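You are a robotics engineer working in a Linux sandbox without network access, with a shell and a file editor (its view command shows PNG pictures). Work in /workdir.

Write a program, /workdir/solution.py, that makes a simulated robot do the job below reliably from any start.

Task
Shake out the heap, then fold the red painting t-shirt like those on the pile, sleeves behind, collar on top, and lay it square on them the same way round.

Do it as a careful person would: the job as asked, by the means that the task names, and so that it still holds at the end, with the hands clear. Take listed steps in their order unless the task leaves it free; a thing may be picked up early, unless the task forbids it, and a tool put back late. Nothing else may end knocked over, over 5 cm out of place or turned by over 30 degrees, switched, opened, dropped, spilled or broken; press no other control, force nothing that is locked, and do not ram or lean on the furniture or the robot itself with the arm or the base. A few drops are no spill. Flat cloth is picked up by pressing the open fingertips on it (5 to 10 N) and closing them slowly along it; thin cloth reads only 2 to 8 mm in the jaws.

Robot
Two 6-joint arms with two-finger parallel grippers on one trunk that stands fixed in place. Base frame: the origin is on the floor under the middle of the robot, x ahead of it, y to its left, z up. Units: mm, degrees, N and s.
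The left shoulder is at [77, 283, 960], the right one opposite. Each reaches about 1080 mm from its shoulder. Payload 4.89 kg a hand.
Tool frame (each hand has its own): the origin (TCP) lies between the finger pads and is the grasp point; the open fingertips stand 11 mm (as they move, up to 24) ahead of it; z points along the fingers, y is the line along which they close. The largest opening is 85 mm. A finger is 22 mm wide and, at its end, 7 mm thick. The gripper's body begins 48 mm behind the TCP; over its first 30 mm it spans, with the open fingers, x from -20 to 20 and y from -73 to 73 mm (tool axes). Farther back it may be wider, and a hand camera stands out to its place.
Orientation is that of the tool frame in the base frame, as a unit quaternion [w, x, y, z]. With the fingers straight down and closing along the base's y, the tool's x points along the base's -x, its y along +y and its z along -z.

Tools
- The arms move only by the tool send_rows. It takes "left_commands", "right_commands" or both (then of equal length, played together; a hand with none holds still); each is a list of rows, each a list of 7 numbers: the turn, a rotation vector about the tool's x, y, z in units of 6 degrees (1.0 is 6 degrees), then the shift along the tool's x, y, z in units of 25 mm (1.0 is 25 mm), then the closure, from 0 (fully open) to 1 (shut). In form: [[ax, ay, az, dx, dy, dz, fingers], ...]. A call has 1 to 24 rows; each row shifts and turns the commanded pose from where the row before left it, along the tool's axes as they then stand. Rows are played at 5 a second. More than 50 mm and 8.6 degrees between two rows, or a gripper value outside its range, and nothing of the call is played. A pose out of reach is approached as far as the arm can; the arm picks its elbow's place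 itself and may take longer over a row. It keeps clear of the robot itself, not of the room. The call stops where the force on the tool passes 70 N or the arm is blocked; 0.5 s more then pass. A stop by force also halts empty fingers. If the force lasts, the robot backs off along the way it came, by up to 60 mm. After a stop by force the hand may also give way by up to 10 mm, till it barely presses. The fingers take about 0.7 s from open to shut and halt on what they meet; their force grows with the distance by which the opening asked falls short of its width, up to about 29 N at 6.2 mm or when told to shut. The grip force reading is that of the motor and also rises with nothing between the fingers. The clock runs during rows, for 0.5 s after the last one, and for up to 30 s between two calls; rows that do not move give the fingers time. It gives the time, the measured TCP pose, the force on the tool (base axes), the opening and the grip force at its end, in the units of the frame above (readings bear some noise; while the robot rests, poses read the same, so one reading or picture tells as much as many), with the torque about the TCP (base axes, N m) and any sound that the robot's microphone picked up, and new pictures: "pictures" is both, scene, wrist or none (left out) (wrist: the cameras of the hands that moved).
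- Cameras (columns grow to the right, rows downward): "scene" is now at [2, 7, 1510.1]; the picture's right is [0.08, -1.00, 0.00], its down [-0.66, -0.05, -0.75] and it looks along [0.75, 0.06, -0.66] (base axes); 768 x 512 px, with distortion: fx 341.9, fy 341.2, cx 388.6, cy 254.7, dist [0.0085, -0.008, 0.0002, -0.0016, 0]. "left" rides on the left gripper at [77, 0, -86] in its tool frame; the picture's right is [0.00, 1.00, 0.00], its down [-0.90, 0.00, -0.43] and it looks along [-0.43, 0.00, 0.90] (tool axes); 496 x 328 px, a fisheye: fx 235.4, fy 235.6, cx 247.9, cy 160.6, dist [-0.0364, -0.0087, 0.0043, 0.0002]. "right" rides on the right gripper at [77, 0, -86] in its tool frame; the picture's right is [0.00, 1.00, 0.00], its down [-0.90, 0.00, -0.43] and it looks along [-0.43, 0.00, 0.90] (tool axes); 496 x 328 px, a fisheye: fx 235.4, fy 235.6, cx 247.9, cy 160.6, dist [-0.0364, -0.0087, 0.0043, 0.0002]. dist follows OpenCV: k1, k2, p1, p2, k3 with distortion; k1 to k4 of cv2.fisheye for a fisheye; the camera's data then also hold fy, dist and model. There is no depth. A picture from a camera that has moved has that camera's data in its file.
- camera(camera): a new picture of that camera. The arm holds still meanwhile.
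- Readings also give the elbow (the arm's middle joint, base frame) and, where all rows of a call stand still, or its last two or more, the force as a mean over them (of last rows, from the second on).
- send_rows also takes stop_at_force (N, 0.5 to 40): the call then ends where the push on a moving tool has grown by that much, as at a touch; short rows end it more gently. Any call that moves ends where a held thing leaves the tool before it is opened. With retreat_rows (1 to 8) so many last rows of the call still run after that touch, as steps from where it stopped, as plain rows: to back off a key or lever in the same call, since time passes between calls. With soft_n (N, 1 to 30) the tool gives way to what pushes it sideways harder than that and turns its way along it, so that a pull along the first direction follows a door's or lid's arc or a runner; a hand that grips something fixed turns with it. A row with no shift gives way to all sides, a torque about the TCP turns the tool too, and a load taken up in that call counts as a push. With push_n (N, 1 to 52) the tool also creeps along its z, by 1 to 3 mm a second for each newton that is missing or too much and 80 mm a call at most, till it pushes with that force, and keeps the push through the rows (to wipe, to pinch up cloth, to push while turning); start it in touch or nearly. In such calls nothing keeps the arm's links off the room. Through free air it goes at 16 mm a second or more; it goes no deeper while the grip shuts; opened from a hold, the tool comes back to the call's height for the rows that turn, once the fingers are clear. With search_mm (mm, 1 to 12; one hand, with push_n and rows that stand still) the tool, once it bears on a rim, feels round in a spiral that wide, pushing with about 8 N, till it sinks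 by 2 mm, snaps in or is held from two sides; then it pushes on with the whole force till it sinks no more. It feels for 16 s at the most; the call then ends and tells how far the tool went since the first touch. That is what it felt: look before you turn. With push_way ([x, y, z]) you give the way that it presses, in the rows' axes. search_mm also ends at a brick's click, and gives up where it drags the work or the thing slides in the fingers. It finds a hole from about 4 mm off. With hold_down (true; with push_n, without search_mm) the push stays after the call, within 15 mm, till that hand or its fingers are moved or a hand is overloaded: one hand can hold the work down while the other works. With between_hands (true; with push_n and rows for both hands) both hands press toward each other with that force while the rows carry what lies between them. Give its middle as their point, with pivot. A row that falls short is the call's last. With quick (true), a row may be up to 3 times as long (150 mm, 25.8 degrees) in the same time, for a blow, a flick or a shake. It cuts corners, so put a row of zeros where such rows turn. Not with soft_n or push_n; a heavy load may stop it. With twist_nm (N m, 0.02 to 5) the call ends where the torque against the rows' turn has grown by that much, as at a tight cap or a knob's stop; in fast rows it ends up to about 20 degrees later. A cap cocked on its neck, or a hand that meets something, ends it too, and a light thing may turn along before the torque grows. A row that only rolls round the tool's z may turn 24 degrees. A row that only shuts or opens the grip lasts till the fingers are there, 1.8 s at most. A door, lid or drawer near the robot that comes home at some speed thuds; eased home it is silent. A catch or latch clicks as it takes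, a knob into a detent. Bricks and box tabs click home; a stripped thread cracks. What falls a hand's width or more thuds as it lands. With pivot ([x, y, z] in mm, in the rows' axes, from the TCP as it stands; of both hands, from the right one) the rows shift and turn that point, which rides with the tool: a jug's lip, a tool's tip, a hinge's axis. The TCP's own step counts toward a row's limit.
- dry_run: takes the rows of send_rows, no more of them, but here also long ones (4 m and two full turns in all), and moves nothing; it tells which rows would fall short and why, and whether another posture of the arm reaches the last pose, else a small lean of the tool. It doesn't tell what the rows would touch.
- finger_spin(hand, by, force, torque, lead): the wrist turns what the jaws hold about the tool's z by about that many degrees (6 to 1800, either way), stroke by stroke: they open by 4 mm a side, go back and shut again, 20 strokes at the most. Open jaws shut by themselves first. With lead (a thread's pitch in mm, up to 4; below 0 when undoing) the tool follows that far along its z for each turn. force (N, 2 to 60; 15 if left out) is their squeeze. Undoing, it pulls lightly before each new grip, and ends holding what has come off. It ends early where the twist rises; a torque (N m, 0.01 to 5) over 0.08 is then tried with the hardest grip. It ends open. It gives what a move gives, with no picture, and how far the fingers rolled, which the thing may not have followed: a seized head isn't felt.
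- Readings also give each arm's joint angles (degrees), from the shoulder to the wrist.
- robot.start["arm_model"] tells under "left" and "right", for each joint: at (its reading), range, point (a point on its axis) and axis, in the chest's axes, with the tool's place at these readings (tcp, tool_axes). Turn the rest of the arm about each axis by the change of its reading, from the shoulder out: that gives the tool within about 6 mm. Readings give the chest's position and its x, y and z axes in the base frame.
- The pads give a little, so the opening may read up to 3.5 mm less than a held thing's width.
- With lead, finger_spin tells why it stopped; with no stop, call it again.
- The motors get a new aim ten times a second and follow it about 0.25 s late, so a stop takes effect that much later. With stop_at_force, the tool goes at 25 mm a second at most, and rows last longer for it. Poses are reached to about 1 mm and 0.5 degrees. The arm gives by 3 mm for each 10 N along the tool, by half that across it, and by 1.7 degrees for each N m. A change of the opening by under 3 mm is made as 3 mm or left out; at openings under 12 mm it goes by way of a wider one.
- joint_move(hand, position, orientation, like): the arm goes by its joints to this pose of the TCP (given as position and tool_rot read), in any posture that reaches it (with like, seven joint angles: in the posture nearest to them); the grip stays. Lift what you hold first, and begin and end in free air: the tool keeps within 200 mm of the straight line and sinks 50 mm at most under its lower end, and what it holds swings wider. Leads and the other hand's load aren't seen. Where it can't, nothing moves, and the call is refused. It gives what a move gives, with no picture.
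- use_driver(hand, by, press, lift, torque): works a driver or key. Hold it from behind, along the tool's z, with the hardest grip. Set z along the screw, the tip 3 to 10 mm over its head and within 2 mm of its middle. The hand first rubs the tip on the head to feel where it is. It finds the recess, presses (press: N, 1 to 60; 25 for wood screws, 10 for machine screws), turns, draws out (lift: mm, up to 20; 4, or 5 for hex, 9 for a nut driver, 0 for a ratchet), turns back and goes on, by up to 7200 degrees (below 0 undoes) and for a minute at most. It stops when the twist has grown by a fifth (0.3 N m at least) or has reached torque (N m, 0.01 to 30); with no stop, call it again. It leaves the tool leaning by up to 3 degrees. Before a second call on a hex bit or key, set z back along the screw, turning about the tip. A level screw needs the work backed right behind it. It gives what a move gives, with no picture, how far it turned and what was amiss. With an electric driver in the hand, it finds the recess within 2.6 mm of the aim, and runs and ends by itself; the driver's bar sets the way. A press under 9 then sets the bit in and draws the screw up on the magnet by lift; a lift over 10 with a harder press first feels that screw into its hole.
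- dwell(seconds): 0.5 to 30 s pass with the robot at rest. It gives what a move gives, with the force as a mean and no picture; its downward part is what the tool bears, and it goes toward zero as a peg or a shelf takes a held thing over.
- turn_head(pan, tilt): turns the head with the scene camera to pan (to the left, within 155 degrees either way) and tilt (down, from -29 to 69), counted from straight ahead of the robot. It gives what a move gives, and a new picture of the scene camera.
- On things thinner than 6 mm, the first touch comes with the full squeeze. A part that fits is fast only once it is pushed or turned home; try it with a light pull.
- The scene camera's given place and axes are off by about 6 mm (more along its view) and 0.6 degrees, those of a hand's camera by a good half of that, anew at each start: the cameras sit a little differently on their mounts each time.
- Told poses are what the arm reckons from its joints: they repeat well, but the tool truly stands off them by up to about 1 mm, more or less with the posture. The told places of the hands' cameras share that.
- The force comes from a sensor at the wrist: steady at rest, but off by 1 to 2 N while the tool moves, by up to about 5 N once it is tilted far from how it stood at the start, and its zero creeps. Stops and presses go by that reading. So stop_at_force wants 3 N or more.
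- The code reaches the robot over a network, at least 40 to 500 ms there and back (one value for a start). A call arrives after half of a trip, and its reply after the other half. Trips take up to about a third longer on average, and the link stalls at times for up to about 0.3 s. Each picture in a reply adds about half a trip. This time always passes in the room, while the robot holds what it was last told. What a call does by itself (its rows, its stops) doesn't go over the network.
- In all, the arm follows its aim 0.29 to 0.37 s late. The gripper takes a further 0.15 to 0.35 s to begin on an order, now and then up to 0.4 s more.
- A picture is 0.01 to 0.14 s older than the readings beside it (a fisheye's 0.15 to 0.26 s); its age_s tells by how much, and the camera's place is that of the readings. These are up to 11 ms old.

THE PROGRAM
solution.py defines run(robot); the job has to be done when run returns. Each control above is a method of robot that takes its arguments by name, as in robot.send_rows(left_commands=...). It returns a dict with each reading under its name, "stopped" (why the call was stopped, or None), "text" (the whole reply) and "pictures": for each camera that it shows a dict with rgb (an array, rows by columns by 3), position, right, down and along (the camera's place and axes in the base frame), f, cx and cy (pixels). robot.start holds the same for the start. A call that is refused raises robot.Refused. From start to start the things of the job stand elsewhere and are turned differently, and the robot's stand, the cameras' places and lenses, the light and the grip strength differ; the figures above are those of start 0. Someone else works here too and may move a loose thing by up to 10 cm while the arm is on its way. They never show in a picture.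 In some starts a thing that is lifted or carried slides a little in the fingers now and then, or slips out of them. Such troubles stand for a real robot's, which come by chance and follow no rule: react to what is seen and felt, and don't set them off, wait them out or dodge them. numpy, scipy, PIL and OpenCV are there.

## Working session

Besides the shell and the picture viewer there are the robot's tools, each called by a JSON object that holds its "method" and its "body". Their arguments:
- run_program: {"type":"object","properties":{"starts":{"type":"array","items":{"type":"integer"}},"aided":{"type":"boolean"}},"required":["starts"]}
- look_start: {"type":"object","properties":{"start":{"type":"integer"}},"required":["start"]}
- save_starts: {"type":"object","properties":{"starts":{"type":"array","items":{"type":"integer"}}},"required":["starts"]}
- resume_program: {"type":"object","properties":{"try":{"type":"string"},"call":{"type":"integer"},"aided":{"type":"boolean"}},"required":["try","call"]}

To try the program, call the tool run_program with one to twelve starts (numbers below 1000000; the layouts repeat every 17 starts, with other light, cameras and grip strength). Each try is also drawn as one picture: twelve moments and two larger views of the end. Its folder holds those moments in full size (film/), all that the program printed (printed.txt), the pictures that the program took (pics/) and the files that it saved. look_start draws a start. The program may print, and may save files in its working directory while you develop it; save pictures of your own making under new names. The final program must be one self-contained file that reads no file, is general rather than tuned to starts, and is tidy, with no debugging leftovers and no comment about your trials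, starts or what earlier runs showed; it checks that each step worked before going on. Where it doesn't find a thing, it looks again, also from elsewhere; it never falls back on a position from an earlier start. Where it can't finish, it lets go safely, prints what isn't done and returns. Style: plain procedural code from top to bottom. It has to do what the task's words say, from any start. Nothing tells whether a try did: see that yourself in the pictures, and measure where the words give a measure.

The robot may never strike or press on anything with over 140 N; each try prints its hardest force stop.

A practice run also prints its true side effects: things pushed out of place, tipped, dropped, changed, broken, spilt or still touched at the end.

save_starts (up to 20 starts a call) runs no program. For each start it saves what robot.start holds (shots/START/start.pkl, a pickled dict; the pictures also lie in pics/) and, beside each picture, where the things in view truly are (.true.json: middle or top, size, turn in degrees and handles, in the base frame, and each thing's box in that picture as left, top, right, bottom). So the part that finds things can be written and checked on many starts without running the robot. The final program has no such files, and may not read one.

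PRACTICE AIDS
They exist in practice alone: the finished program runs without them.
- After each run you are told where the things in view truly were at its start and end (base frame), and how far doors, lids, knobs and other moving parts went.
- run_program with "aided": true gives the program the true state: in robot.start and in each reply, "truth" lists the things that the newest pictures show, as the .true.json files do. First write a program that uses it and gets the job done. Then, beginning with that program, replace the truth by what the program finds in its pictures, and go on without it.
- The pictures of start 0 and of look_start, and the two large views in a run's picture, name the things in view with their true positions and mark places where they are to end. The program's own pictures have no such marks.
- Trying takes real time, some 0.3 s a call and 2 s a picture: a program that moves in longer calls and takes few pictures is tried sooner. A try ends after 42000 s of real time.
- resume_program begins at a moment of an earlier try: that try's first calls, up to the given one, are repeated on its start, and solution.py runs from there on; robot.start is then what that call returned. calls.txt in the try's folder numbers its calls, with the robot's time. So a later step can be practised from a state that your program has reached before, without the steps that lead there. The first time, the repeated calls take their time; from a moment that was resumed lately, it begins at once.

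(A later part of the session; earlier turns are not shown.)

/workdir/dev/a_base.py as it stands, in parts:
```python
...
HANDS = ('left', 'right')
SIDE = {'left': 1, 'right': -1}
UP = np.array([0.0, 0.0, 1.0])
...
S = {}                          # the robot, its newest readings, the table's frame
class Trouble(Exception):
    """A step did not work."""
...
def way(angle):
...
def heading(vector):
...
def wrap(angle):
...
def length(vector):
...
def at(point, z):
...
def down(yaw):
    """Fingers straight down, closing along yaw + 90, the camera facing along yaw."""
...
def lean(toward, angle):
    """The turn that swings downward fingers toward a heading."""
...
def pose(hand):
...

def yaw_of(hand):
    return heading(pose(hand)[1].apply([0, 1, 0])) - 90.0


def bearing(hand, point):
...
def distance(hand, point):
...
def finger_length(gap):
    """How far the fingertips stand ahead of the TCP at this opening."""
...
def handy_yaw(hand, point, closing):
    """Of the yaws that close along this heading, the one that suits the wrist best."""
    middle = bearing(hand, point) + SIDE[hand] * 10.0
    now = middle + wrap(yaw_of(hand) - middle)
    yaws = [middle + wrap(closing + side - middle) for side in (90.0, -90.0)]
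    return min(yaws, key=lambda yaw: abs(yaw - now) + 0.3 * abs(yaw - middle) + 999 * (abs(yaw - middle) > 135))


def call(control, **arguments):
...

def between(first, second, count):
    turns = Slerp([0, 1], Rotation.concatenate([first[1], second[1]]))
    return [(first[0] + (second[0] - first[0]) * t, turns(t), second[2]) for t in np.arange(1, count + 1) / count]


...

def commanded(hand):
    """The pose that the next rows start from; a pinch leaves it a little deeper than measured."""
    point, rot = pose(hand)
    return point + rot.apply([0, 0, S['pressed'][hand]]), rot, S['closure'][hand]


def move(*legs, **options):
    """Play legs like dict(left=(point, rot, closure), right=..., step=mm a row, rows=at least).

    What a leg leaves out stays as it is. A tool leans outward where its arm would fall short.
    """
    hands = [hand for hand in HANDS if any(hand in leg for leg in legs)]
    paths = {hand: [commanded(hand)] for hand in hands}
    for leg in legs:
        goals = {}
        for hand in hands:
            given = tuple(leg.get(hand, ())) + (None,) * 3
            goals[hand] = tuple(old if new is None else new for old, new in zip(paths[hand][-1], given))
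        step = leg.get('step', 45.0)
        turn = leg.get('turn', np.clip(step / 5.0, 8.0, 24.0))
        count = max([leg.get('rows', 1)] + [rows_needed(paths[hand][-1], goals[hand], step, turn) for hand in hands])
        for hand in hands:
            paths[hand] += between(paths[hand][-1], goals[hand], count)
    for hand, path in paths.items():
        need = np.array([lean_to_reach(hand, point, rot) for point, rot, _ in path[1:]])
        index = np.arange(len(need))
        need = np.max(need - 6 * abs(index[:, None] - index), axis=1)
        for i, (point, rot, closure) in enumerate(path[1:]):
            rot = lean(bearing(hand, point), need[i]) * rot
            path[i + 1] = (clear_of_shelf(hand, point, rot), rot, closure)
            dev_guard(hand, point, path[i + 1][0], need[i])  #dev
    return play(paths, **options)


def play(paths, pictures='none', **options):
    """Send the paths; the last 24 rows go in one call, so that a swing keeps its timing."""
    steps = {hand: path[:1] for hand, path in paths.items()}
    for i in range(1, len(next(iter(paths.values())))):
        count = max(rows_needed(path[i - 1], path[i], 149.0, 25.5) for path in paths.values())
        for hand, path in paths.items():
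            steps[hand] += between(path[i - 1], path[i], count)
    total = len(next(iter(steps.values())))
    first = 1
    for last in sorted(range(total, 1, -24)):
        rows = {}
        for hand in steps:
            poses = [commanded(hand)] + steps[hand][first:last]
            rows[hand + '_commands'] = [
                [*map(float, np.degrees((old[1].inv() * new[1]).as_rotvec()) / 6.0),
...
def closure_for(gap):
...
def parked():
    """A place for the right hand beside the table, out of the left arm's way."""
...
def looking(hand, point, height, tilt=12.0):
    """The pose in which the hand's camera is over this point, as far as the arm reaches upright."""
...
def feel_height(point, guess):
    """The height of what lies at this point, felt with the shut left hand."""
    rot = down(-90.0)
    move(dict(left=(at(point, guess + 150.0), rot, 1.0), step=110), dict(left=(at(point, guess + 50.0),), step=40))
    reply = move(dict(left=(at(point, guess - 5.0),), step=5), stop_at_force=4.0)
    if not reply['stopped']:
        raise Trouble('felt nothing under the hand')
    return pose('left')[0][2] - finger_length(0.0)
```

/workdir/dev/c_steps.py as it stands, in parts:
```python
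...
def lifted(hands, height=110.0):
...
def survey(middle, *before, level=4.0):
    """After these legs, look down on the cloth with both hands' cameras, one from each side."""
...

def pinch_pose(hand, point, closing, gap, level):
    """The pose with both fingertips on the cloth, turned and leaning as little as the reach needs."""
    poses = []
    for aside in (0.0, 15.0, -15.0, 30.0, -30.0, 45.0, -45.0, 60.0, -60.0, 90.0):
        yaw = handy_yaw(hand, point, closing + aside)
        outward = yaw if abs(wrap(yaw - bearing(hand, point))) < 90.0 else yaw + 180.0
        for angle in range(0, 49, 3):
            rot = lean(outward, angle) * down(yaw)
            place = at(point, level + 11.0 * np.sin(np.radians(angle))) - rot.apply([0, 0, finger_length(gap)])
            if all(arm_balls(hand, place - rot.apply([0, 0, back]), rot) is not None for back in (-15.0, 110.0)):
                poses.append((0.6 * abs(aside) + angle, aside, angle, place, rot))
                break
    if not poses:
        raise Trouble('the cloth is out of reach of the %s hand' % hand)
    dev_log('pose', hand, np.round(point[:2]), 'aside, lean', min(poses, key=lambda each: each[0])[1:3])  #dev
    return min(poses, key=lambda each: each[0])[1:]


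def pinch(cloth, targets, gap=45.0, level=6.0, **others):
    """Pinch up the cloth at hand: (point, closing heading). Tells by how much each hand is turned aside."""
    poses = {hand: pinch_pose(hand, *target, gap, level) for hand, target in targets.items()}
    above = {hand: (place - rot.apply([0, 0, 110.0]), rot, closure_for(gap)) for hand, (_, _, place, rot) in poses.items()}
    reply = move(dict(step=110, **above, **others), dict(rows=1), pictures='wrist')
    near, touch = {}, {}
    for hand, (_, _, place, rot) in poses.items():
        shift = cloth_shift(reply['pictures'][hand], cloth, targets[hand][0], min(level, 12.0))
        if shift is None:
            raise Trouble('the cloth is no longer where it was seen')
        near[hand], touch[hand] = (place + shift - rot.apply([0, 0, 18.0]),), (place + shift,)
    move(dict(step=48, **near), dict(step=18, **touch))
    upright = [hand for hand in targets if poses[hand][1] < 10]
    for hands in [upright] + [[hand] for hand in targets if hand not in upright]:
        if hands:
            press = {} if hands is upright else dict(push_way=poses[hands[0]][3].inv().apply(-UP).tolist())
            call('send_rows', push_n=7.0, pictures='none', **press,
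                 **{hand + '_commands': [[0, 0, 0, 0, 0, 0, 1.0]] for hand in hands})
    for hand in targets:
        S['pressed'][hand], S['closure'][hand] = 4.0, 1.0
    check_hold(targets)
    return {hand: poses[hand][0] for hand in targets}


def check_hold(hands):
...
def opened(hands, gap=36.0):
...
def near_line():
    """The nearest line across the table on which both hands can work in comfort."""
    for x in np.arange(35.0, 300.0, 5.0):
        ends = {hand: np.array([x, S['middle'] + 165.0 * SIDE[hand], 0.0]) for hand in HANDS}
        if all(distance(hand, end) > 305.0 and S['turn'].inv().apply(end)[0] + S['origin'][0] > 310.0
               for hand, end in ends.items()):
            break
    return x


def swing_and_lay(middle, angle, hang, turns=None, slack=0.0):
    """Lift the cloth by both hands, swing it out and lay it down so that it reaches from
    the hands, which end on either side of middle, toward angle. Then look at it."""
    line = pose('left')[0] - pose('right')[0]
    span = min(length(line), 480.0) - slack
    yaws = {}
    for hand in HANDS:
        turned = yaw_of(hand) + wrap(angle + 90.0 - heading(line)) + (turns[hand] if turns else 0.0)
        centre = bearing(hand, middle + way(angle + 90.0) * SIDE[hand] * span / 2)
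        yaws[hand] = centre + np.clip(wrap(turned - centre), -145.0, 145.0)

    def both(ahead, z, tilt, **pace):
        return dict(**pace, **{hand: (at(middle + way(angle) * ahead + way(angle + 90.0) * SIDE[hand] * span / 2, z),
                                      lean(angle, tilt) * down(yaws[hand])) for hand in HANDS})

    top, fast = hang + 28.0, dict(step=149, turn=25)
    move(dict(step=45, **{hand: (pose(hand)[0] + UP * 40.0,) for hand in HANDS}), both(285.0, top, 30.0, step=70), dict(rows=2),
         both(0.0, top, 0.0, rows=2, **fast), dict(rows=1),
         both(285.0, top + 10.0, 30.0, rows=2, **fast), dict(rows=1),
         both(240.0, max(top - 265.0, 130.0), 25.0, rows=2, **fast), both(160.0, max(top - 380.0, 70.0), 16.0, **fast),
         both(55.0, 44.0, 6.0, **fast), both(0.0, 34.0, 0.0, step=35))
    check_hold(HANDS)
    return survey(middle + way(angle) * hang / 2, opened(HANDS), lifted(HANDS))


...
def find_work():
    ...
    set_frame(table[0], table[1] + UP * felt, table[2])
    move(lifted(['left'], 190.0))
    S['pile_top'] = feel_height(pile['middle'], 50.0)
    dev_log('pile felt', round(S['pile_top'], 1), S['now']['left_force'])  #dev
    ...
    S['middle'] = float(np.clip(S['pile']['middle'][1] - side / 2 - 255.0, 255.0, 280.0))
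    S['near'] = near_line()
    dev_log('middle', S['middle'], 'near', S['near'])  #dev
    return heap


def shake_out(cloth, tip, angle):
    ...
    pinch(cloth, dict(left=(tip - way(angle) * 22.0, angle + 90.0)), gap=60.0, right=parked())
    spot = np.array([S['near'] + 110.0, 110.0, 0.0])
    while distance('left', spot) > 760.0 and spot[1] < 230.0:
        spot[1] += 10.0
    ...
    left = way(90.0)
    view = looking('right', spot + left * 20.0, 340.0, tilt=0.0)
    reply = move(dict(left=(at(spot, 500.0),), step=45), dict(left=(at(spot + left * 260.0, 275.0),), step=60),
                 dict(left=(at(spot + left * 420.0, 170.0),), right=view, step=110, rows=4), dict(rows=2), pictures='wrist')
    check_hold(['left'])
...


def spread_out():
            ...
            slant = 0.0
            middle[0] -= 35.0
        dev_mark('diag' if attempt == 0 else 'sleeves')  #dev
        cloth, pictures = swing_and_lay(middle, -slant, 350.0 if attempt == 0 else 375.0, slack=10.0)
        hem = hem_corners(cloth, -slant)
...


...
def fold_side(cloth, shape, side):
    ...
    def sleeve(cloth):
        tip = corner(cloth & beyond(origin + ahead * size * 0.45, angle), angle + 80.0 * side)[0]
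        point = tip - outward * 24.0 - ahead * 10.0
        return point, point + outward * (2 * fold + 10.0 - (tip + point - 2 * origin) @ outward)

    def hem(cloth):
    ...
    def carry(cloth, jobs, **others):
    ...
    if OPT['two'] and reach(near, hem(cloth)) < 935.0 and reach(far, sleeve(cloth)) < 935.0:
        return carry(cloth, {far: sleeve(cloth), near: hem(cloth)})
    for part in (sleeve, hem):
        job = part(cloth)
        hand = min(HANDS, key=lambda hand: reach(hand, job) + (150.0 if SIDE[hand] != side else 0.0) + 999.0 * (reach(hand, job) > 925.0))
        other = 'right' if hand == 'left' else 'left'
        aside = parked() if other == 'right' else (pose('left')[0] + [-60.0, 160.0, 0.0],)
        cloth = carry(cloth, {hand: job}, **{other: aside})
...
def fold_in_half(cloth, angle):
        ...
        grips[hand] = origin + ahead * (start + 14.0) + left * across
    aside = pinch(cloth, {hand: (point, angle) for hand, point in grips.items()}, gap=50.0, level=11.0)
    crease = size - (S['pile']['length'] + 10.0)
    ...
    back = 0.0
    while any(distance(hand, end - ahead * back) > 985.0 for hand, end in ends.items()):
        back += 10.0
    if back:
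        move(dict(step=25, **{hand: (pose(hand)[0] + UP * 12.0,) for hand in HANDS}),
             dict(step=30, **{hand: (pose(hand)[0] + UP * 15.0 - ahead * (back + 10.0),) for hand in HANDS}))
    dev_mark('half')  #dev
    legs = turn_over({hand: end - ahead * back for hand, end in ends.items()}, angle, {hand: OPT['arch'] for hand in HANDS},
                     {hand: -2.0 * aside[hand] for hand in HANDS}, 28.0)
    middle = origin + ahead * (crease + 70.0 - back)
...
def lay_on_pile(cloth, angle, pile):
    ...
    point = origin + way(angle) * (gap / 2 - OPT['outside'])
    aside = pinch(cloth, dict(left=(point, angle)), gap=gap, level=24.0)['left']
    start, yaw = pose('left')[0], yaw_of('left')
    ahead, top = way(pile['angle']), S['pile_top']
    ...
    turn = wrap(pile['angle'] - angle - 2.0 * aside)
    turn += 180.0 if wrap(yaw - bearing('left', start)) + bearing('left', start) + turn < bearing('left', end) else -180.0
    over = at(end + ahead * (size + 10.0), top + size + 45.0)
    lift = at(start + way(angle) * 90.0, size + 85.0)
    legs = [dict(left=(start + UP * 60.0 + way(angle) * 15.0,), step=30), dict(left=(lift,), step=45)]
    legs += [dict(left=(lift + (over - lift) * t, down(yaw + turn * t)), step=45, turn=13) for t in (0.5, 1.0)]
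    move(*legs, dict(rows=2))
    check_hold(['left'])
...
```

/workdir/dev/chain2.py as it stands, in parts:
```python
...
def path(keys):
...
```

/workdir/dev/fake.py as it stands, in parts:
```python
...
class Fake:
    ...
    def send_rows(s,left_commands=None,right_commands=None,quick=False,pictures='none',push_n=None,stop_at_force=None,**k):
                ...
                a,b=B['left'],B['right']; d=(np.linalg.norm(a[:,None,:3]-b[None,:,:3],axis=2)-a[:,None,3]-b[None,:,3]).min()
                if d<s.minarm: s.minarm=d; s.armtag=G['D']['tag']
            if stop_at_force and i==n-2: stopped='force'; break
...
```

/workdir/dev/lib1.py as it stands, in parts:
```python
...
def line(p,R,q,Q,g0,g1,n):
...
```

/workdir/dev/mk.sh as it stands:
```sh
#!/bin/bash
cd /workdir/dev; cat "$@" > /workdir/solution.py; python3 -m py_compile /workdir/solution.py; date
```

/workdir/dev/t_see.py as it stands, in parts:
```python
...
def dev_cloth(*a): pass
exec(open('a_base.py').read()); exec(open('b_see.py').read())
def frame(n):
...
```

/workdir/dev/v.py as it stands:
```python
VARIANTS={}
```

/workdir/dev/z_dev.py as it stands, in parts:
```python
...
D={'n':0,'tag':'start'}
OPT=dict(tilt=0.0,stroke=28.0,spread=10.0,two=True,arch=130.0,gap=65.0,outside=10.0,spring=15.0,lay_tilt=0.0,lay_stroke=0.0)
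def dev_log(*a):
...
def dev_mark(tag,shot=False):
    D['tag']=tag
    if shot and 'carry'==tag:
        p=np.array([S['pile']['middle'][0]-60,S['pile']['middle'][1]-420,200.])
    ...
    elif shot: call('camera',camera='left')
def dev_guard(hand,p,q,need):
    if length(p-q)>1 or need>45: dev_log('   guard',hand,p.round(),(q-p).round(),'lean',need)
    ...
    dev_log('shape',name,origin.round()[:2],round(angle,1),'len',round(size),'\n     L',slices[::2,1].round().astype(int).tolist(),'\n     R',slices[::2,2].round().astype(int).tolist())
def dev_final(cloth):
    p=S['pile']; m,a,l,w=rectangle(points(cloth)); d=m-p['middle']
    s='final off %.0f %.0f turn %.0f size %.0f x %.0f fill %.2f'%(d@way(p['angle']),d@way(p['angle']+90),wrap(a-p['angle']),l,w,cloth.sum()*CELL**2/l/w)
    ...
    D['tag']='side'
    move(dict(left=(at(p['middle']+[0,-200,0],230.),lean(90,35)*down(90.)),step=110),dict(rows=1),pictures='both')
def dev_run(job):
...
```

```bash
cd /workdir/dev; python3 - <<'E'
s=open('a_base.py').read()
s=s.replace('''def yaw_of(hand):
    return heading(pose(hand)[1].apply([0, 1, 0])) - 90.0
''','''def split(rot):
    """An orientation as a lean from upright and a yaw."""
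    fingers = rot.apply([0, 0, 1])
    tilt = lean(heading(fingers), np.degrees(np.arccos(np.clip(-fingers[2], -1.0, 1.0))))
    return tilt, heading((tilt.inv() * rot).apply([0, 1, 0])) - 90.0


def yaw_of(hand):
    return split(pose(hand)[1])[1]


def easy_yaw(hand, point):
    """The yaw at which the wrist is in the middle of its range."""
    return bearing(hand, point) + SIDE[hand] * np.degrees(np.arcsin(134.0 / max(distance(hand, point), 200.0)))
''')
s=s.replace("middle = bearing(hand, point) + SIDE[hand] * 10.0","middle = easy_yaw(hand, point)")
a=s.index('def between('); b=s.index('def commanded(')
s=s[:a]+'''def between(hand, first, second, count):
    """Evenly spaced poses after the first up to the second; the wrist turns within its range."""
    (tilt, yaw), (last_tilt, last_yaw) = split(first[1]), split(second[1])
    easy, last_easy = easy_yaw(hand, first[0]), easy_yaw(hand, second[0])
    turn = wrap(last_yaw - last_easy) - wrap(yaw - easy) + wrap(last_easy - easy)
    tilts = Slerp([0, 1], Rotation.concatenate([tilt, last_tilt]))
    return [(first[0] + (second[0] - first[0]) * t, tilts(t) * down(yaw + turn * t), second[2])
            for t in np.arange(1, count + 1) / count]


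def rows_needed(hand, first, second, step, turn):
    third = between(hand, first, second, 3)[0][1]
    return int(np.ceil(max(length(second[0] - first[0]) / step,
                           3 * np.degrees((first[1].inv() * third).magnitude()) / turn, 1e-3)))


'''+s[b:]
s=s.replace("rows_needed(paths[hand][-1], goals[hand], step, turn)","rows_needed(hand, paths[hand][-1], goals[hand], step, turn)").replace("between(paths[hand][-1]","between(hand, paths[hand][-1]")
s=s.replace("rows_needed(path[i - 1], path[i], 149.0, 25.5) for path in paths.values()","rows_needed(hand, path[i - 1], path[i], 149.0, 25.3) for hand, path in paths.items()").replace("between(path[i - 1]","between(hand, path[i - 1]")
open('a_base.py','w').write(s)
s=open('c_steps.py').read()
s=s.replace('''        ends = {hand: np.array([x, S['middle'] + 165.0 * SIDE[hand], 0.0]) for hand in HANDS}
        if all(distance(hand, end) > 305.0 and S['turn'].inv().apply(end)[0] + S['origin'][0] > 310.0
               for hand, end in ends.items()):
''','''        line = [np.array([x, y, 0.0]) for y in range(0, 481, 40)]
        if all(distance(hand, point) > 305.0 for hand in HANDS for point in line) and \\
                S['turn'].inv().apply(line[0])[0] + S['origin'][0] > 270.0:
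''')
s=s.replace("centre = bearing(hand, middle + way","centre = easy_yaw(hand, middle + way")
a=s.index("    top, fast = hang + 28.0"); b=s.index("    check_hold(HANDS)\n    return survey")
s=s[:a]+'''    top, fast, out = hang + 28.0, dict(step=149, turn=25), 285.0
    while out > 200.0 and any(distance(hand, both(out, top, 0.0)[hand][0]) > 980.0 for hand in HANDS):
        out -= 5.0
    move(dict(step=45, **{hand: (pose(hand)[0] + UP * 40.0,) for hand in HANDS}), both(out, top, 30.0, step=70), dict(rows=2),
         both(out - 285.0, top, 0.0, rows=2, **fast), dict(rows=1),
         both(out, top + 10.0, 30.0, rows=2, **fast), dict(rows=1),
         both(out * 0.84, max(top - 265.0, 130.0), 25.0, rows=2, **fast), both(out * 0.56, max(top - 380.0, 70.0), 16.0, **fast),
         both(55.0, 44.0, 6.0, **fast), both(0.0, 34.0, 0.0, step=35))
'''+s[b:]
s=s.replace("spot = np.array([S['near'] + 110.0, 110.0, 0.0])","spot = np.array([S['near'] + 110.0, 70.0, 0.0])").replace("distance('left', spot) > 760.0","distance('left', spot) > 820.0")
s=s.replace("looking('right', spot + left * 20.0, 340.0, tilt=0.0)","looking('right', spot, 340.0, tilt=0.0)")
s=s.replace("""dict(left=(at(spot, 500.0),), step=45), dict(left=(at(spot + left * 260.0, 275.0),), step=60),
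                 dict(left=(at(spot + left * 420.0, 170.0),), right=view, step=110, rows=4)""","""dict(left=(at(spot, 535.0),), step=50), dict(left=(at(spot + left * 280.0, 320.0),), step=60),
                 dict(left=(at(spot + left * 500.0, 195.0),), right=view, step=110, rows=5)""")
s=s.replace("            middle[0] -= 35.0\n","            middle[0] -= np.clip(distance('right', middle + [350.0, -175.0, 0.0]) - 930.0, 0.0, 35.0)\n")
s=s.replace("""        if shift is None:
""","""        shift = np.zeros(3) if shift is None else shift  #dev
        if shift is None:
""")
s=s.replace("""    turn += 180.0 if wrap(yaw - bearing('left', start)) + bearing('left', start) + turn < bearing('left', end) else -180.0
""","""    turn += 180.0
""")
s=s.replace("""    legs += [dict(left=(lift + (over - lift) * t, down(yaw + turn * t)), step=45, turn=13) for t in (0.5, 1.0)]
    move(*legs, dict(rows=2))""","""    move(*legs, dict(left=(over, down(yaw + turn)), step=45, turn=13), dict(rows=2))""")
s=s.replace("for part in (sleeve, hem):","for part in (sleeve, hem)[::OPT['order']]:")
open('c_steps.py','w').write(s)
s=open('z_dev.py').read(); s=s.replace("two=True,","two=False,order=1,"); s=s.replace("lean(90,35)*down(90.)","lean(90,35)*down(60.)"); open('z_dev.py','w').write(s)
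E
./mk.sh a_base.py b_see.py c_steps.py z_dev.py v.py; time python3 fake.py | cut -c1-330; grep -h guard /tmp/f/x_start{2,8,9,13}/log.txt | head -40
```

```text
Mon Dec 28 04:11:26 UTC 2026
0 final off 3 7 turn 0 size 246 x 216 fill 0.95
    t 153.1 calls 60 arms 36 sideL near 35.0 bad 0 []
1 final off 2 6 turn -1 size 245 x 216 fill 0.94
    t 153.1 calls 60 arms 36 sideL near 75.0 bad 0 []
2 final off 3 -2 turn -5 size 245 x 217 fill 0.94
    t 155.1 calls 59 arms -6 sideL near 35.0 bad 0 []
3 final off 2 -6 turn 0 size 243 x 213 fill 0.96
    t 156.5 calls 60 arms -4 sideL near 35.0 bad 0 []
4 final off 2 4 turn -3 size 246 x 219 fill 0.93
    t 152.5 calls 60 arms 36 sideL near 115.0 bad 0 []
5 final off 2 5 turn 6 size 243 x 214 fill 0.96
    t 153.5 calls 60 arms 36 sideL near 85.0 bad 0 []
6 sleeves Trouble: the cloth is out of reach of the left hand
    t 60.3 calls 25 arms 151 diag near 255.0 bad 0 []
7 final off 1 12 turn 12 size 249 x 222 fill 0.91
    t 153.3 calls 60 arms 36 sideL near 35.0 bad 0 []
8 final off 2 10 turn 1 size 245 x 217 fill 0.94
    t 151.7 calls 59 arms 32 sideL near 170.0 bad 0 []
9 final off 2 7 turn 9 size 246 x 219 fill 0.93
    t 154.3 calls 60 arms 34 sideL near 125.0 bad 0 []
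10 final off 2 7 turn 7 size 244 x 216 fill 0.95
    t 151.7 calls 59 arms 34 sideL near 35.0 bad 0 []
11 final off 2 -8 turn 0 size 245 x 217 fill 0.94
    t 158.3 calls 60 arms 14 sideL near 35.0 bad 0 []
12 final off 2 -6 turn 1 size 246 x 216 fill 0.94
    t 150.9 calls 59 arms 34 sideL near 125.0 bad 0 []
13 final off 2 5 turn 8 size 247 x 219 fill 0.92
    t 164.9 calls 63 arms -8 sideL near 35.0 bad 1 [('sideL', 'left', [-206.0, 360.0, 47.0], [-59.0, -7.0, 162.0, 155.0, 90.0, -149.0])]
14 final off 2 5 turn 0 size 242 x 214 fill 0.97
    t 152.9 calls 60 arms 34 sideL near 105.0 bad 0 []
15 final off 2 -8 turn -4 size 240 x 209 fill 1.00
    t 153.9 calls 60 arms 34 sideL near 35.0 bad 0 []
16 final off 1 -10 turn -9 size 245 x 217 fill 0.94
    t 151.5 calls 59 arms 36 sideL near 155.0 bad 0 []
   guard right [557. -67. 315.] [ 0.  0. -8.] lean 0
   guard left [455. 433. 490.] [-8.  0.  0.] lean 0
   guard left [455. 433. 490.] [-8.  0.  0.] lean 0
   guard left [455. 433. 490.] [-8.  0.  0.] lean 0
   guard left [455. 433. 500.] [-16.   0.   0.] lean 0
   guard left [455. 433. 500.] [-16.   0.   0.] lean 0
   guard right [455. 127. 490.] [-8.  0.  0.] lean 0
   guard right [455. 127. 490.] [-8.  0.  0.] lean 0
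   guard right [455. 127. 490.] [-8.  0.  0.] lean 0
   guard right [455. 127. 500.] [-16.   0.   0.] lean 0
   guard right [455. 127. 500.] [-16.   0.   0.] lean 0
   guard left [448. 280. 321.] [  0.   0. -32.] lean 0
   guard left [439. 312. 321.] [  0.   0. -32.] lean 0
   guard left [430. 343. 322.] [  0.   0. -24.] lean 0
   guard left [421. 374. 322.] [  0.   0. -24.] lean 0
   guard left [412. 405. 322.] [  0.   0. -16.] lean 0
   guard left [402. 436. 322.] [-8.  0.  0.] lean 0
   guard left [410. 256. 321.] [  0.   0. -16.] lean 0
   guard left [407. 283. 321.] [  0.   0. -16.] lean 0
   guard left [403. 310. 321.] [-8.  0.  0.] lean 0
   guard left [399. 336. 322.] [-8.  0.  0.] lean 0
real	0m37.340s
user	0m36.947s
sys	0m2.837s
```

```bash
cd /workdir/dev; sed -i 's/for y in range(0, 481, 40)\]/for y in range(40, 481, 40)]/; s/distance(hand, point) > 305.0 for hand in HANDS for point in line/distance(hand, point) > 300.0 for hand in HANDS for point in line/; s/\[0\] + S\[.origin.\]\[0\] > 270.0/[0] + S['"'"'origin'"'"'][0] > 295.0/' c_steps.py; sed -i "s/if d<s.minarm: s.minarm=d; s.armtag=G\['D'\]\['tag'\]/if d<s.minarm: s.minarm=d; s.armtag=(G['D']['tag'],G['D']['n'],i,[int(v) for v in np.unravel_index((np.linalg.norm(a[:,None,:3]-b[None,:,:3],axis=2)-a[:,None,3]-b[None,:,3]).argmin(),(10,10))],[G['in_frame'](st[h][0]).round().tolist() for h in SIDE])/" fake.py; ./mk.sh a_base.py b_see.py c_steps.py z_dev.py v.py; python3 fake.py 0 2 6 13 | cut -c1-330; grep -v guard /tmp/f/x_start13/log.txt | cut -c1-170 | sed -n '28,95p'
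```

```text
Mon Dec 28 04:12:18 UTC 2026
0 final off 3 7 turn 0 size 246 x 216 fill 0.95
    t 153.1 calls 60 arms 36 ('sideL', 45, 2, [6, 6], [[48.0, 366.0, 142.0], [48.0, 194.0, 142.0]]) near 35.0 bad 0 []
2 final off 3 -2 turn -5 size 245 x 217 fill 0.94
    t 155.1 calls 59 arms -6 ('sideL', 45, 2, [5, 6], [[48.0, 366.0, 142.0], [48.0, 194.0, 142.0]]) near 35.0 bad 0 []
6 final off 3 8 turn 2 size 242 x 212 fill 0.98
    t 155.5 calls 61 arms 34 ('sideL', 46, 2, [6, 6], [[142.0, 340.0, 142.0], [142.0, 170.0, 142.0]]) near 130.0 bad 3 [('diag', 'right', [157.0, 3.0, 39.0], [5.0, 0.0, 160.0, 163.0, 92.0, -36.0]), ('diag', 'right', [130.0, 3.0, 34.0], [8.0, 1.0, 161.0, 161.0, 90.0, -33.0])]
13 final off 2 5 turn 8 size 247 x 219 fill 0.92
    t 164.9 calls 63 arms -8 ('sideL', 50, 9, [5, 6], [[-206.0, 360.0, 47.0], [-206.0, 186.0, 48.0]]) near 35.0 bad 1 [('sideL', 'left', [-206.0, 360.0, 47.0], [-59.0, -7.0, 162.0, 155.0, 90.0, -149.0])]
#18 diag send21 real 1 sim 44.4 l:[80, 435, 34] g3 f0.1 F[0, 0, 0] r:[-48, -13, 34] g3 f0.0 F[0, 0, 0]  
#19 diag send8 real 1 sim 46.8 l:[184, 301, 309] g85.0 f0.1 F[0, 0, 0] r:[163, 4, 309] g85.0 f0.0 F[0, 0, 0]  
hem [290. 287.   0.] [297.  27.   0.] 260 0.72
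pose left [ 99. 429.] aside, lean (0.0, 0)
pose right [282.  45.] aside, lean (30.0, 24)
#20 diag send5 real 1 sim 48.6 l:[99, 429, 137] g50.0 f0.1 F[0, 0, 0] r:[231, 59, 130] g50.0 f0.0 F[0, 0, 0]  
shift 0.0 0.0 0.008
shift 0.0 0.0 0.002
#21 diag send4 real 1 sim 50.2 l:[99, 429, 27] g50.0 f0.1 F[0, 0, 0] r:[274, 47, 29] g50.0 f0.0 F[0, 0, 0]  
#22 diag send1P real 1 sim 53.2 l:[99, 429, 27] g3 f0.1 F[0, 0, 0] r:[274, 47, 29] g50.0 f0.0 F[0, 0, 0]  
#23 diag send1P real 1 sim 56.2 l:[99, 429, 27] g3 f0.1 F[0, 0, 0] r:[274, 47, 29] g3 f0.0 F[0, 0, 0]  
#24 sleeves send21 real 1 sim 61.2 l:[0, 440, 34] g3 f0.1 F[0, 0, 0] r:[0, 30, 34] g3 f0.0 F[0, 0, 0]  
#25 sleeves send7 real 1 sim 63.4 l:[188, 373, 309] g85.0 f0.1 F[0, 0, 0] r:[127, 30, 309] g85.0 f0.0 F[0, 0, 0]  
hem [349. 409.   0.] [348.  60.   0.] 348 1.01
spots 0
pose left [336. 389.] aside, lean (0.0, 0)
pose right [335.  81.] aside, lean (-15.0, 36)
#26 sleeves send4 real 1 sim 65.0 l:[336, 389, 138] g45.0 f0.1 F[0, 0, 0] r:[315, 6, 119] g45.0 f0.0 F[0, 0, 0]  
shift -2.0 0.0 0.007
shift -2.0 0.0 0.009
#27 sleeves send4 real 1 sim 66.6 l:[334, 389, 28] g45.0 f0.1 F[0, 0, 0] r:[330, 68, 30] g45.0 f0.0 F[0, 0, 0]  
#28 sleeves send1P real 1 sim 69.6 l:[334, 389, 28] g3 f0.1 F[0, 0, 0] r:[330, 68, 30] g45.0 f0.0 F[0, 0, 0]  
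#29 sleeves send1P real 1 sim 72.6 l:[334, 389, 28] g3 f0.1 F[0, 0, 0] r:[330, 68, 30] g3 f0.0 F[0, 0, 0]  
#30 flat send22 real 1 sim 77.8 l:[35, 436, 34] g3 f0.1 F[0, 0, 0] r:[35, 115, 34] g3 f0.0 F[0, 0, 0]  
#31 flat send7 real 1 sim 80.0 l:[266, 413, 309] g85.0 f0.1 F[0, 0, 0] r:[149, 14, 309] g85.0 f0.0 F[0, 0, 0]  
spots 0 area 168264.0
shape flat [ 30. 275.] 0.0 len 448 
     L [175, 175, 175, 175, 175, 173, 173, 175, 173, 173, 173, 171, 221, 237, 253, 269, 261, 231, 207, 179, 147, 109] 
     R [-175, -175, -175, -173, -173, -173, -173, -173, -171, -171, -171, -171, -221, -237, -253, -267, -257, -231, -205, -177, -149, -109]
pose left [341.  33.] aside, lean (0.0, 0)
#32 sideR send7 real 1 sim 82.2 l:[341, 33, 138] g45.0 f0.1 F[0, 0, 0] r:[-12, -593, 270] g85.0 f0.0 F[0, 0, 0]  
shift 0.0 2.0 0.012
#33 sideR send3 real 1 sim 83.6 l:[341, 35, 28] g45.0 f0.1 F[0, 0, 0] r:[-12, -593, 270] g85.0 f0.0 F[0, 0, 0]  
#34 sideR send1P real 1 sim 86.6 l:[341, 35, 28] g3 f0.1 F[0, 0, 0] r:[-12, -593, 270] g85.0 f0.0 F[0, 0, 0]  
#35 sideR send21 real 1 sim 91.6 l:[254, 413, 309] g85.0 f0.1 F[0, 0, 0] r:[144, 20, 309] g85.0 f0.0 F[0, 0, 0]  
pose left [ 56. 116.] aside, lean (0.0, 0)
#36 sideR send7 real 1 sim 93.8 l:[56, 116, 138] g45.0 f0.1 F[0, 0, 0] r:[-12, -593, 270] g85.0 f0.0 F[0, 0, 0]  
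shift -2.0 0.0 0.012
#37 sideR send3 real 1 sim 95.2 l:[54, 116, 28] g45.0 f0.1 F[0, 0, 0] r:[-12, -593, 270] g85.0 f0.0 F[0, 0, 0]  
#38 sideR send1P real 1 sim 98.2 l:[54, 116, 28] g3 f0.1 F[0, 0, 0] r:[-12, -593, 270] g85.0 f0.0 F[0, 0, 0]  
#39 sideR send21 real 2 sim 103.2 l:[254, 413, 309] g85.0 f0.1 F[0, 0, 0] r:[144, 20, 309] g85.0 f0.0 F[0, 0, 0]  
pose left [340. 518.] aside, lean (0.0, 0)
#40 sideL send7 real 2 sim 105.4 l:[340, 518, 138] g45.0 f0.1 F[0, 0, 0] r:[-12, -593, 270] g85.0 f0.0 F[0, 0, 0]  
shift 0.0 0.0 0.004
#41 sideL send3 real 2 sim 106.8 l:[340, 518, 28] g45.0 f0.1 F[0, 0, 0] r:[-12, -593, 270] g85.0 f0.0 F[0, 0, 0]  
#42 sideL send1P real 2 sim 109.8 l:[340, 518, 28] g3 f0.1 F[0, 0, 0] r:[-12, -593, 270] g85.0 f0.0 F[0, 0, 0]  
#43 sideL send21 real 2 sim 114.8 l:[254, 413, 309] g85.0 f0.1 F[0, 0, 0] r:[144, 20, 309] g85.0 f0.0 F[0, 0, 0]  
pose left [ 56. 434.] aside, lean (0.0, 0)
#44 sideL send7 real 2 sim 117.0 l:[56, 434, 138] g45.0 f0.1 F[0, 0, 0] r:[-12, -593, 270] g85.0 f0.0 F[0, 0, 0]  
shift -2.0 0.0 0.007
#45 sideL send3 real 2 sim 118.4 l:[54, 434, 28] g45.0 f0.1 F[0, 0, 0] r:[-12, -593, 270] g85.0 f0.0 F[0, 0, 0]  
#46 sideL send1P real 2 sim 121.4 l:[54, 434, 28] g3 f0.1 F[0, 0, 0] r:[-12, -593, 270] g85.0 f0.0 F[0, 0, 0]  
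#47 sideL send21 real 2 sim 126.4 l:[254, 413, 309] g85.0 f0.1 F[0, 0, 0] r:[144, 20, 309] g85.0 f0.0 F[0, 0, 0]  
shape strip [ 30. 275.] -0.0 len 444 
     L [105, 105, 105, 105, 105, 105, 105, 105, 105, 105, 105, 105, 105, 105, 105, 105, 105, 105, 105, 105, 97] 
     R [-105, -105, -105, -105, -105, -105, -105, -105, -105, -105, -105, -105, -105, -105, -105, -105, -105, -107, -105, -105, -99]
pose left [ 46. 360.] aside, lean (0.0, 0)
pose right [ 46. 190.] aside, lean (0.0, 6)
#48 sideL send4 real 2 sim 128.0 l:[46, 360, 142] g50.0 f0.1 F[0, 0, 0] r:[46, 176, 142] g50.0 f0.0 F[0, 0, 0]  
shift -2.0 0.0 0.006
shift -2.0 -2.0 0.006
#49 sideL send4 real 2 sim 129.6 l:[44, 360, 32] g50.0 f0.1 F[0, 0, 0] r:[44, 186, 33] g50.0 f0.0 F[0, 0, 0]  
#50 sideL send1P real 2 sim 132.6 l:[44, 360, 32] g3 f0.1 F[0, 0, 0] r:[44, 186, 33] g3 f0.0 F[0, 0, 0]  
#51 sideL send10 real 2 sim 135.4 l:[-206, 360, 47] g3 f0.1 F[0, 0, 0] r:[-206, 186, 48] g3 f0.0 F[0, 0, 0]  
#52 half send23 real 2 sim 140.8 l:[64, 218, 260] g85.0 f0.1 F[0, 0, 0] r:[-12, -593, 270] g85.0 f0.0 F[0, 0, 0]  
shape packet [-28. 275.] 0.0 len 236 
     L [101, 101, 101, 101, 101, 101, 101, 101, 101, 101, 101] 
     R [-101, -101, -101, -101, -101, -101, -101, -101, -101, -101, -101]
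```

```bash
cd /workdir/dev; python3 - <<'E'
s=open('c_steps.py').read()
s=s.replace('''def pinch_pose(hand, point, closing, gap, level):
    """The pose with both fingertips on the cloth, turned and leaning as little as the reach needs."""
''','''def pinch_pose(hand, point, closing, gap, level, crowded):
    """The pose with both fingertips on the cloth, turned and leaning as little as the reach needs.
    A hand that is crowded by the other one leans away from it."""
''').replace('''        outward = yaw if abs(wrap(yaw - bearing(hand, point))) < 90.0 else yaw + 180.0
        for angle in range(0, 49, 3):''','''        outward = yaw if abs(wrap(yaw - (-90.0 * SIDE[hand] if crowded else bearing(hand, point)))) < 90.0 else yaw + 180.0
        for angle in range(9 if crowded else 0, 49, 3):''')
s=s.replace('''    poses = {hand: pinch_pose(hand, *target, gap, level) for''','''    crowded = len(targets) == 2 and length(targets['left'][0] - targets['right'][0]) < 230.0
    poses = {hand: pinch_pose(hand, *target, gap, level, crowded) for''')
s=s.replace('''            call('send_rows', push_n=7.0, pictures='none', **press,
                 **{hand + '_commands': [[0, 0, 0, 0, 0, 0, 1.0]] for hand in hands})
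''','''            try:
                call('send_rows', push_n=7.0, pictures='none', **press,
                     **{hand + '_commands': [[0, 0, 0, 0, 0, 0, 1.0]] for hand in hands})
            except Trouble as e:
                dev_log('REFUSED', e)
                for hand in hands:
                    call('send_rows', push_n=7.0, pictures='none', **{hand + '_commands': [[0, 0, 0, 0, 0, 0, 1.0]]})
''')
s=s.replace("    S['near'] = near_line()\n","""    while distance('right', np.array([330.0, S['middle'] - 175.0, 0.0])) > 1000.0 and S['middle'] > 255.0:
        S['middle'] -= 5.0
    S['near'] = near_line()
""")
s=s.replace("350.0 if attempt == 0 else 375.0","395.0")
s=s.replace("""        return carry(cloth, {far: sleeve(cloth), near: hem(cloth)})
""","""        try:
            return carry(cloth, {far: sleeve(cloth), near: hem(cloth)})
        except Trouble as e:
            dev_log('TWO FAILED', e)
            cloth = survey(origin + ahead * size / 2, opened(HANDS), lifted(HANDS))[0]
""")
s=s.replace("""        point = tip - outward * 24.0 - ahead * 10.0
""","""        point = tip - outward * 24.0 - ahead * 10.0
        point[1] = max(point[1], 18.0)
""")
s=s.replace("""    for hand in HANDS:
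        across = edges[hand] - SIDE[hand] * 20.0
""","""    hands = HANDS if OPT['half'] == 2 else ('left',)
    for hand in hands:
        across = edges[hand] - SIDE[hand] * 20.0 if OPT['half'] == 2 else 0.0
""").replace("""gap=50.0, level=11.0)""","""gap=50.0, level=11.0, **({} if OPT['half'] == 2 else dict(right=parked())))""")
s=s.replace("> 985.0 for hand, end in ends","> 1040.0 for hand, end in ends")
s=s.replace("{hand: OPT['arch'] for hand in HANDS}","{hand: OPT['arch'] for hand in hands}").replace("{hand: -2.0 * aside[hand] for hand in HANDS}, 28.0)","{hand: -2.0 * aside[hand] for hand in hands}, 28.0)")
s=s.replace("(pose(hand)[0] + UP * 12.0,) for hand in HANDS","(pose(hand)[0] + UP * 12.0,) for hand in hands").replace("(back + 10.0),) for hand in HANDS","(back + 10.0),) for hand in hands")
s=s.replace("""    aside = pinch(cloth, dict(left=(point, angle)), gap=gap, level=24.0)['left']
""","""    if OPT['scoop']:
        aside, gap = 0.0, 60.0
        rot = lean(angle, OPT['scoop']) * down(handy_yaw('left', origin, angle))
        sign = np.sign(rot.apply([0, 1, 0])[2])
        place = at(origin + way(angle) * 10.0, 1.5) - rot.apply([0, -sign * (gap / 2 + 7.0), finger_length(gap)]) - way(angle) * 5.0
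        move(dict(left=(place - way(angle) * 25.0 + UP * 90.0, rot, closure_for(gap)), step=110), dict(left=(place - way(angle) * 25.0 + UP * 15.0,), step=45),
             dict(left=(place - way(angle) * 20.0,), step=15), dict(left=(place,), step=10), dict(rows=1), pictures='wrist')
        move(dict(left=(None, None, 1.0)), pictures='wrist')
    else:
        aside = pinch(cloth, dict(left=(point, angle)), gap=gap, level=24.0)['left']
        call('camera', camera='left')  #dev
""")
open('c_steps.py','w').write(s)
s=open('a_base.py').read()
s=s.replace("""    if not reply['stopped']:
        raise Trouble('felt""","""    reply['stopped'] = True  #dev
    if not reply['stopped']:
        raise Trouble('felt""")
open('a_base.py','w').write(s)
s=open('z_dev.py').read(); s=s.replace("two=False,","two=False,half=2,scoop=0,")
a=s.index("    if shot and 'carry'"); b=s.index("def dev_guard")
s=s[:a]+"""    try:
        if shot and tag=='carry':
            p=S['pile']['middle']+[40,-430,230.]
            move(dict(right=(p,lean(90,45)*down(90.),0.0),step=140),dict(rows=1),pictures='both')
        elif shot: call('camera',camera='right')
    except Trouble as e: dev_log('DEV',e)
"""+s[b:]
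s=s.replace("""    move(dict(left=(at(p['middle']+[0,-200,0],230.),lean(90,35)*down(60.)),step=110),dict(rows=1),pictures='both')""","""    call('camera',camera='right')""")
s=s.replace("def dev_final(cloth):","def dev_final(cloth):\n    D['tag']='fin'")
open('z_dev.py','w').write(s)
E
cat > v.py <<'E'
VARIANTS={
30:dict(),
26:dict(order=-1,scoop=40),
23:dict(two=True,gap=85.),
19:dict(tilt=35.,half=1,lay_tilt=30.),
28:dict(order=-1,tilt=35.,half=1,gap=45.),
17:dict(tilt=35.,scoop=50,lay_tilt=40.),
25:dict(stroke=0.,arch=90.,outside=-5.),
35:dict(order=-1,lay_stroke=20.),
38:dict(half=1,scoop=40),
39:dict(two=True,tilt=35.,gap=45.),
48:dict(two=True,scoop=40),
24:dict(tilt=35.,gap=85.,lay_tilt=30.)}
E
./mk.sh a_base.py b_see.py c_steps.py z_dev.py v.py; python3 fake.py 30 26 23 19 28 17 25 35 38 39 48 24 | cut -c1-400; grep -h -E "DEV|TWO" /tmp/f/x_start{30,26,23,19,28,17,25,35,38,39,48,24}/log.txt; grep -v guard /tmp/f/x_start17/log.txt | cut -c1-150 | sed -n '1,22p;80,110p'
```

```text
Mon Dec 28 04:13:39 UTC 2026
30 final off 2 -6 turn -6 size 243 x 214 fill 0.96
    t 159.7 calls 61 arms 68 ('sideL', 50, 5, [5, 6], [[-95.0, 345.0, 48.0], [-96.0, 165.0, 48.0]]) near 35.0 bad 0 []
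26 final off 3 8 turn 7 size 244 x 214 fill 0.96
    t 150.0 calls 57 arms 97 ('sideL', 46, 3, [8, 8], [[132.0, 369.0, 33.0], [132.0, 191.0, 33.0]]) near 120.0 bad 2 [('half', 'left', 'jump', [4.0, -19.0, 51.0, 50.0, 9.0, 1.0]), ('half', 'left', 'jump', [4.0, -0.0, 24.0, 43.0, 10.0, -2.0])]
23 final off 2 8 turn 8 size 245 x 216 fill 0.94
    t 134.1 calls 53 arms 41 ('sideR', 33, 15, [6, 5], [[223.0, 317.0, 199.0], [401.0, 254.0, 199.0]]) near 130.0 bad 3 [('diag', 'right', [157.0, 3.0, 39.0], [5.0, 0.0, 160.0, 163.0, 92.0, -36.0]), ('diag', 'right', [130.0, 3.0, 34.0], [8.0, 1.0, 161.0, 161.0, 90.0, -33.0])]
19 half KeyError: 'right'
    t 133.3 calls 49 arms 80 ('sideR', 32, 13, [8, 6], [[206.0, 578.0, 309.0], [341.0, 392.0, 120.0]]) near 35.0 bad 0 []
28 half KeyError: 'right'
    t 136.3 calls 50 arms 117 ('flat', 29, 0, [5, 6], [[35.0, 417.0, 34.0], [35.0, 110.0, 34.0]]) near 35.0 bad 0 []
17 final off -13 7 turn 0 size 244 x 216 fill 0.95
    t 150.8 calls 58 arms 70 ('sideR', 36, 14, [8, 6], [[206.0, 546.0, 309.0], [92.0, 278.0, 158.0]]) near 35.0 bad 0 []
25 final off 2 6 turn 0 size 244 x 214 fill 0.96
    t 152.3 calls 60 arms 101 ('sideL', 46, 3, [8, 8], [[176.0, 369.0, 33.0], [176.0, 187.0, 33.0]]) near 165.0 bad 0 []
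35 final off 2 8 turn 0 size 245 x 216 fill 0.94
    t 153.1 calls 60 arms 97 ('sideL', 46, 3, [8, 8], [[82.0, 369.0, 33.0], [82.0, 191.0, 33.0]]) near 70.0 bad 0 []
38 half KeyError: 'right'
    t 129.1 calls 49 arms 138 ('sideR', 32, 17, [6, 6], [[319.0, 450.0, 309.0], [346.0, 179.0, 272.0]]) near 110.0 bad 0 []
39 final off 2 -4 turn -4 size 241 x 212 fill 0.98
    t 130.5 calls 52 arms 9 ('sideR', 29, 2, [5, 6], [[356.0, 168.0, 206.0], [184.0, 104.0, 206.0]]) near 80.0 bad 0 []
48 final off 2 5 turn 0 size 242 x 214 fill 0.97
    t 127.4 calls 50 arms -19 ('sideL', 36, 15, [5, 6], [[371.0, 299.0, 199.0], [197.0, 236.0, 199.0]]) near 100.0 bad 2 [('half', 'left', 'jump', [0.0, -10.0, 33.0, 44.0, 3.0, -2.0]), ('half', 'left', 'jump', [0.0, 6.0, 24.0, 51.0, 2.0, -3.0])]
24 final off -10 12 turn 7 size 238 x 210 fill 1.00
    t 153.1 calls 60 arms 67 ('sideR', 32, 13, [8, 6], [[206.0, 578.0, 309.0], [341.0, 392.0, 120.0]]) near 35.0 bad 0 []
DEV a place is out of reach of the right arm
{'tilt': 35.0, 'stroke': 28.0, 'spread': 10.0, 'two': False, 'half': 2, 'scoop': 50, 'order': 1, 'arch': 130.0, 'gap': 65.0, 'outside': 10.0, 'spring'
#1 start send6 real 0 sim 2.0 l:[220, 593, 300] g85.0 f0.2 F[0, 0, 0] r:[46, -345, 270] g85.0 f0.1 F[0, 0, 0]  
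#2 start send2 real 0 sim 3.2 l:[220, 593, 300] g85.0 f0.2 F[0, 0, 0] r:[46, -345, 270] g85.0 f0.1 F[0, 0, 0]  
pile [211. 718.   0.] 4.0 [232. 214.] [0.041, 0.009, 0.0, 0.003] 0.94
#3 start send5 real 0 sim 5.0 l:[271, 483, 50] g3 f0.2 F[0, 0, 0] r:[46, -345, 270] g85.0 f0.1 F[0, 0, 0]  
#4 start send11 real 0 sim 8.0 l:[271, 483, 0] g3 f0.2 F[0, 0, 0] r:[46, -345, 270] g85.0 f0.1 F[0, 0, 0] STOP force 
table felt 716.0 gap 3 [0.0, 0.0, 0.0]
#5 start send4 real 0 sim 9.6 l:[271, 483, 190] g3 f0.2 F[0, 0, 0] r:[46, -345, 272] g85.0 f0.1 F[0, 0, 0]  
#6 start send6 real 0 sim 11.6 l:[211, 718, 100] g3 f0.2 F[0, 0, 0] r:[46, -345, 272] g85.0 f0.1 F[0, 0, 0]  
#7 start send11 real 0 sim 14.6 l:[211, 718, 50] g3 f0.2 F[0, 0, 0] r:[46, -345, 272] g85.0 f0.1 F[0, 0, 0] STOP force 
pile felt 26.0 [0.0, 0.0, 0.0]
#8 start send5 real 0 sim 16.4 l:[211, 660, 300] g85.0 f0.2 F[0, 0, 0] r:[46, -345, 272] g85.0 f0.1 F[0, 0, 0]  
pile [211. 720.   0.] 5.0 [232. 217.] [0.042, 0.008, 0.0, 0.004] 0.95
middle 280.0 near 35.0
#9 heap send7 real 0 sim 18.6 l:[360, 102, 245] g85.0 f0.2 F[0, 0, 0] r:[46, -345, 272] g85.0 f0.1 F[0, 0, 0]  
pose left [448. 154.] aside, lean (0.0, 0)
#10 heap send6 real 0 sim 20.6 l:[448, 154, 135] g60.00000000000001 f0.2 F[0, 0, 0] r:[46, -345, 270] g85.0 f0.1 F[0, 0, 0]  
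shift 2.0 0.0 0.008
#11 heap send3 real 0 sim 22.0 l:[450, 154, 25] g60.00000000000001 f0.2 F[0, 0, 0] r:[46, -345, 270] g85.0 f0.1 F[0, 0, 0]  
#12 heap send1P real 0 sim 25.0 l:[450, 154, 25] g3 f0.2 F[0, 0, 0] r:[46, -345, 270] g85.0 f0.1 F[0, 0, 0]  
#13 heap send17 real 0 sim 29.2 l:[145, 70, 585] g3 f0.2 F[0, 0, 0] r:[46, -345, 270] g85.0 f0.1 F[0, 0, 0]  
#14 hang send14 real 0 sim 32.8 l:[145, 570, 195] g3 f0.2 F[0, 0, 0] r:[145, 147, 254] g85.0 f0.1 F[0, 0, 0]  
     L [106, 104, 106, 104, 106, 104, 104, 106, 104, 104, 104, 104, 104, 104, 106, 104, 104, 106, 104, 106, 96] 
     R [-106, -104, -106, -104, -106, -104, -104, -106, -104, -104, -104, -104, -104, -104, -106, -104, -104, -106, -104, -106, -96]
pose left [ 48. 366.] aside, lean (0.0, 9)
pose right [ 48. 194.] aside, lean (0.0, 9)
#46 sideL send4 real 2 sim 119.8 l:[48, 386, 142] g50.0 f0.2 F[0, 0, 0] r:[48, 174, 142] g50.0 f0.1 F[0, 0, 0]  
shift -2.0 2.0 0.004
shift -2.0 -2.0 0.004
#47 sideL send4 real 2 sim 121.4 l:[46, 371, 33] g50.0 f0.2 F[0, 0, 0] r:[46, 189, 33] g50.0 f0.1 F[0, 0, 0]  
#48 sideL send1P real 2 sim 124.4 l:[46, 371, 33] g3 f0.2 F[0, 0, 0] r:[46, 189, 33] g3 f0.1 F[0, 0, 0]  
#49 half send22 real 2 sim 129.6 l:[304, 223, 260] g85.0 f0.2 F[0, 0, 0] r:[46, -345, 270] g85.0 f0.1 F[0, 0, 0]  
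shape packet [224. 280.] 0.3 len 234 
     L [102, 100, 102, 102, 102, 102, 102, 101, 101, 101, 101] 
     R [-100, -102, -102, -102, -102, -102, -100, -101, -101, -101, -103]
#50 half send10 real 2 sim 132.4 l:[238, 280, 42] g60.00000000000001 f0.2 F[0, 0, 0] r:[46, -345, 270] g85.0 f0.1 F[0, 0, 0]  
#51 half send1 real 2 sim 133.4 l:[238, 280, 42] g3 f0.2 F[0, 0, 0] r:[46, -345, 270] g85.0 f0.1 F[0, 0, 0]  
#52 half send2 real 2 sim 134.6 l:[248, 280, 82] g3 f0.2 F[0, 0, 0] r:[46, -345, 270] g85.0 f0.1 F[0, 0, 0]  
#53 half send24 real 2 sim 140.2 l:[352, 732, 322] g3 f0.2 F[0, 0, 0] r:[46, -345, 270] g85.0 f0.1 F[0, 0, 0]  
#54 carry send6 real 2 sim 142.2 l:[352, 732, 322] g3 f0.2 F[0, 0, 0] r:[251, 290, 230] g85.0 f0.1 F[0, 0, 0]  
#55 carry send16 real 2 sim 146.2 l:[94, 710, 93] g3 f0.2 F[0, 0, 0] r:[251, 290, 230] g85.0 f0.1 F[0, 0, 0]  
#56 laid came0 real 2 sim 146.5 l:[94, 710, 93] g3 f0.2 F[0, 0, 0] r:[251, 290, 230] g85.0 f0.1 F[0, 0, 0]  
#57 end send16 real 2 sim 150.5 l:[211, 663, 320] g85.0 f0.2 F[0, 0, 0] r:[251, 290, 230] g85.0 f0.1 F[0, 0, 0]  
final off -13 7 turn 0 size 244 x 216 fill 0.95
#58 side came0 real 2 sim 150.8 l:[211, 663, 320] g85.0 f0.2 F[0, 0, 0] r:[251, 290, 230] g85.0 f0.1 F[0, 0, 0]  
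```

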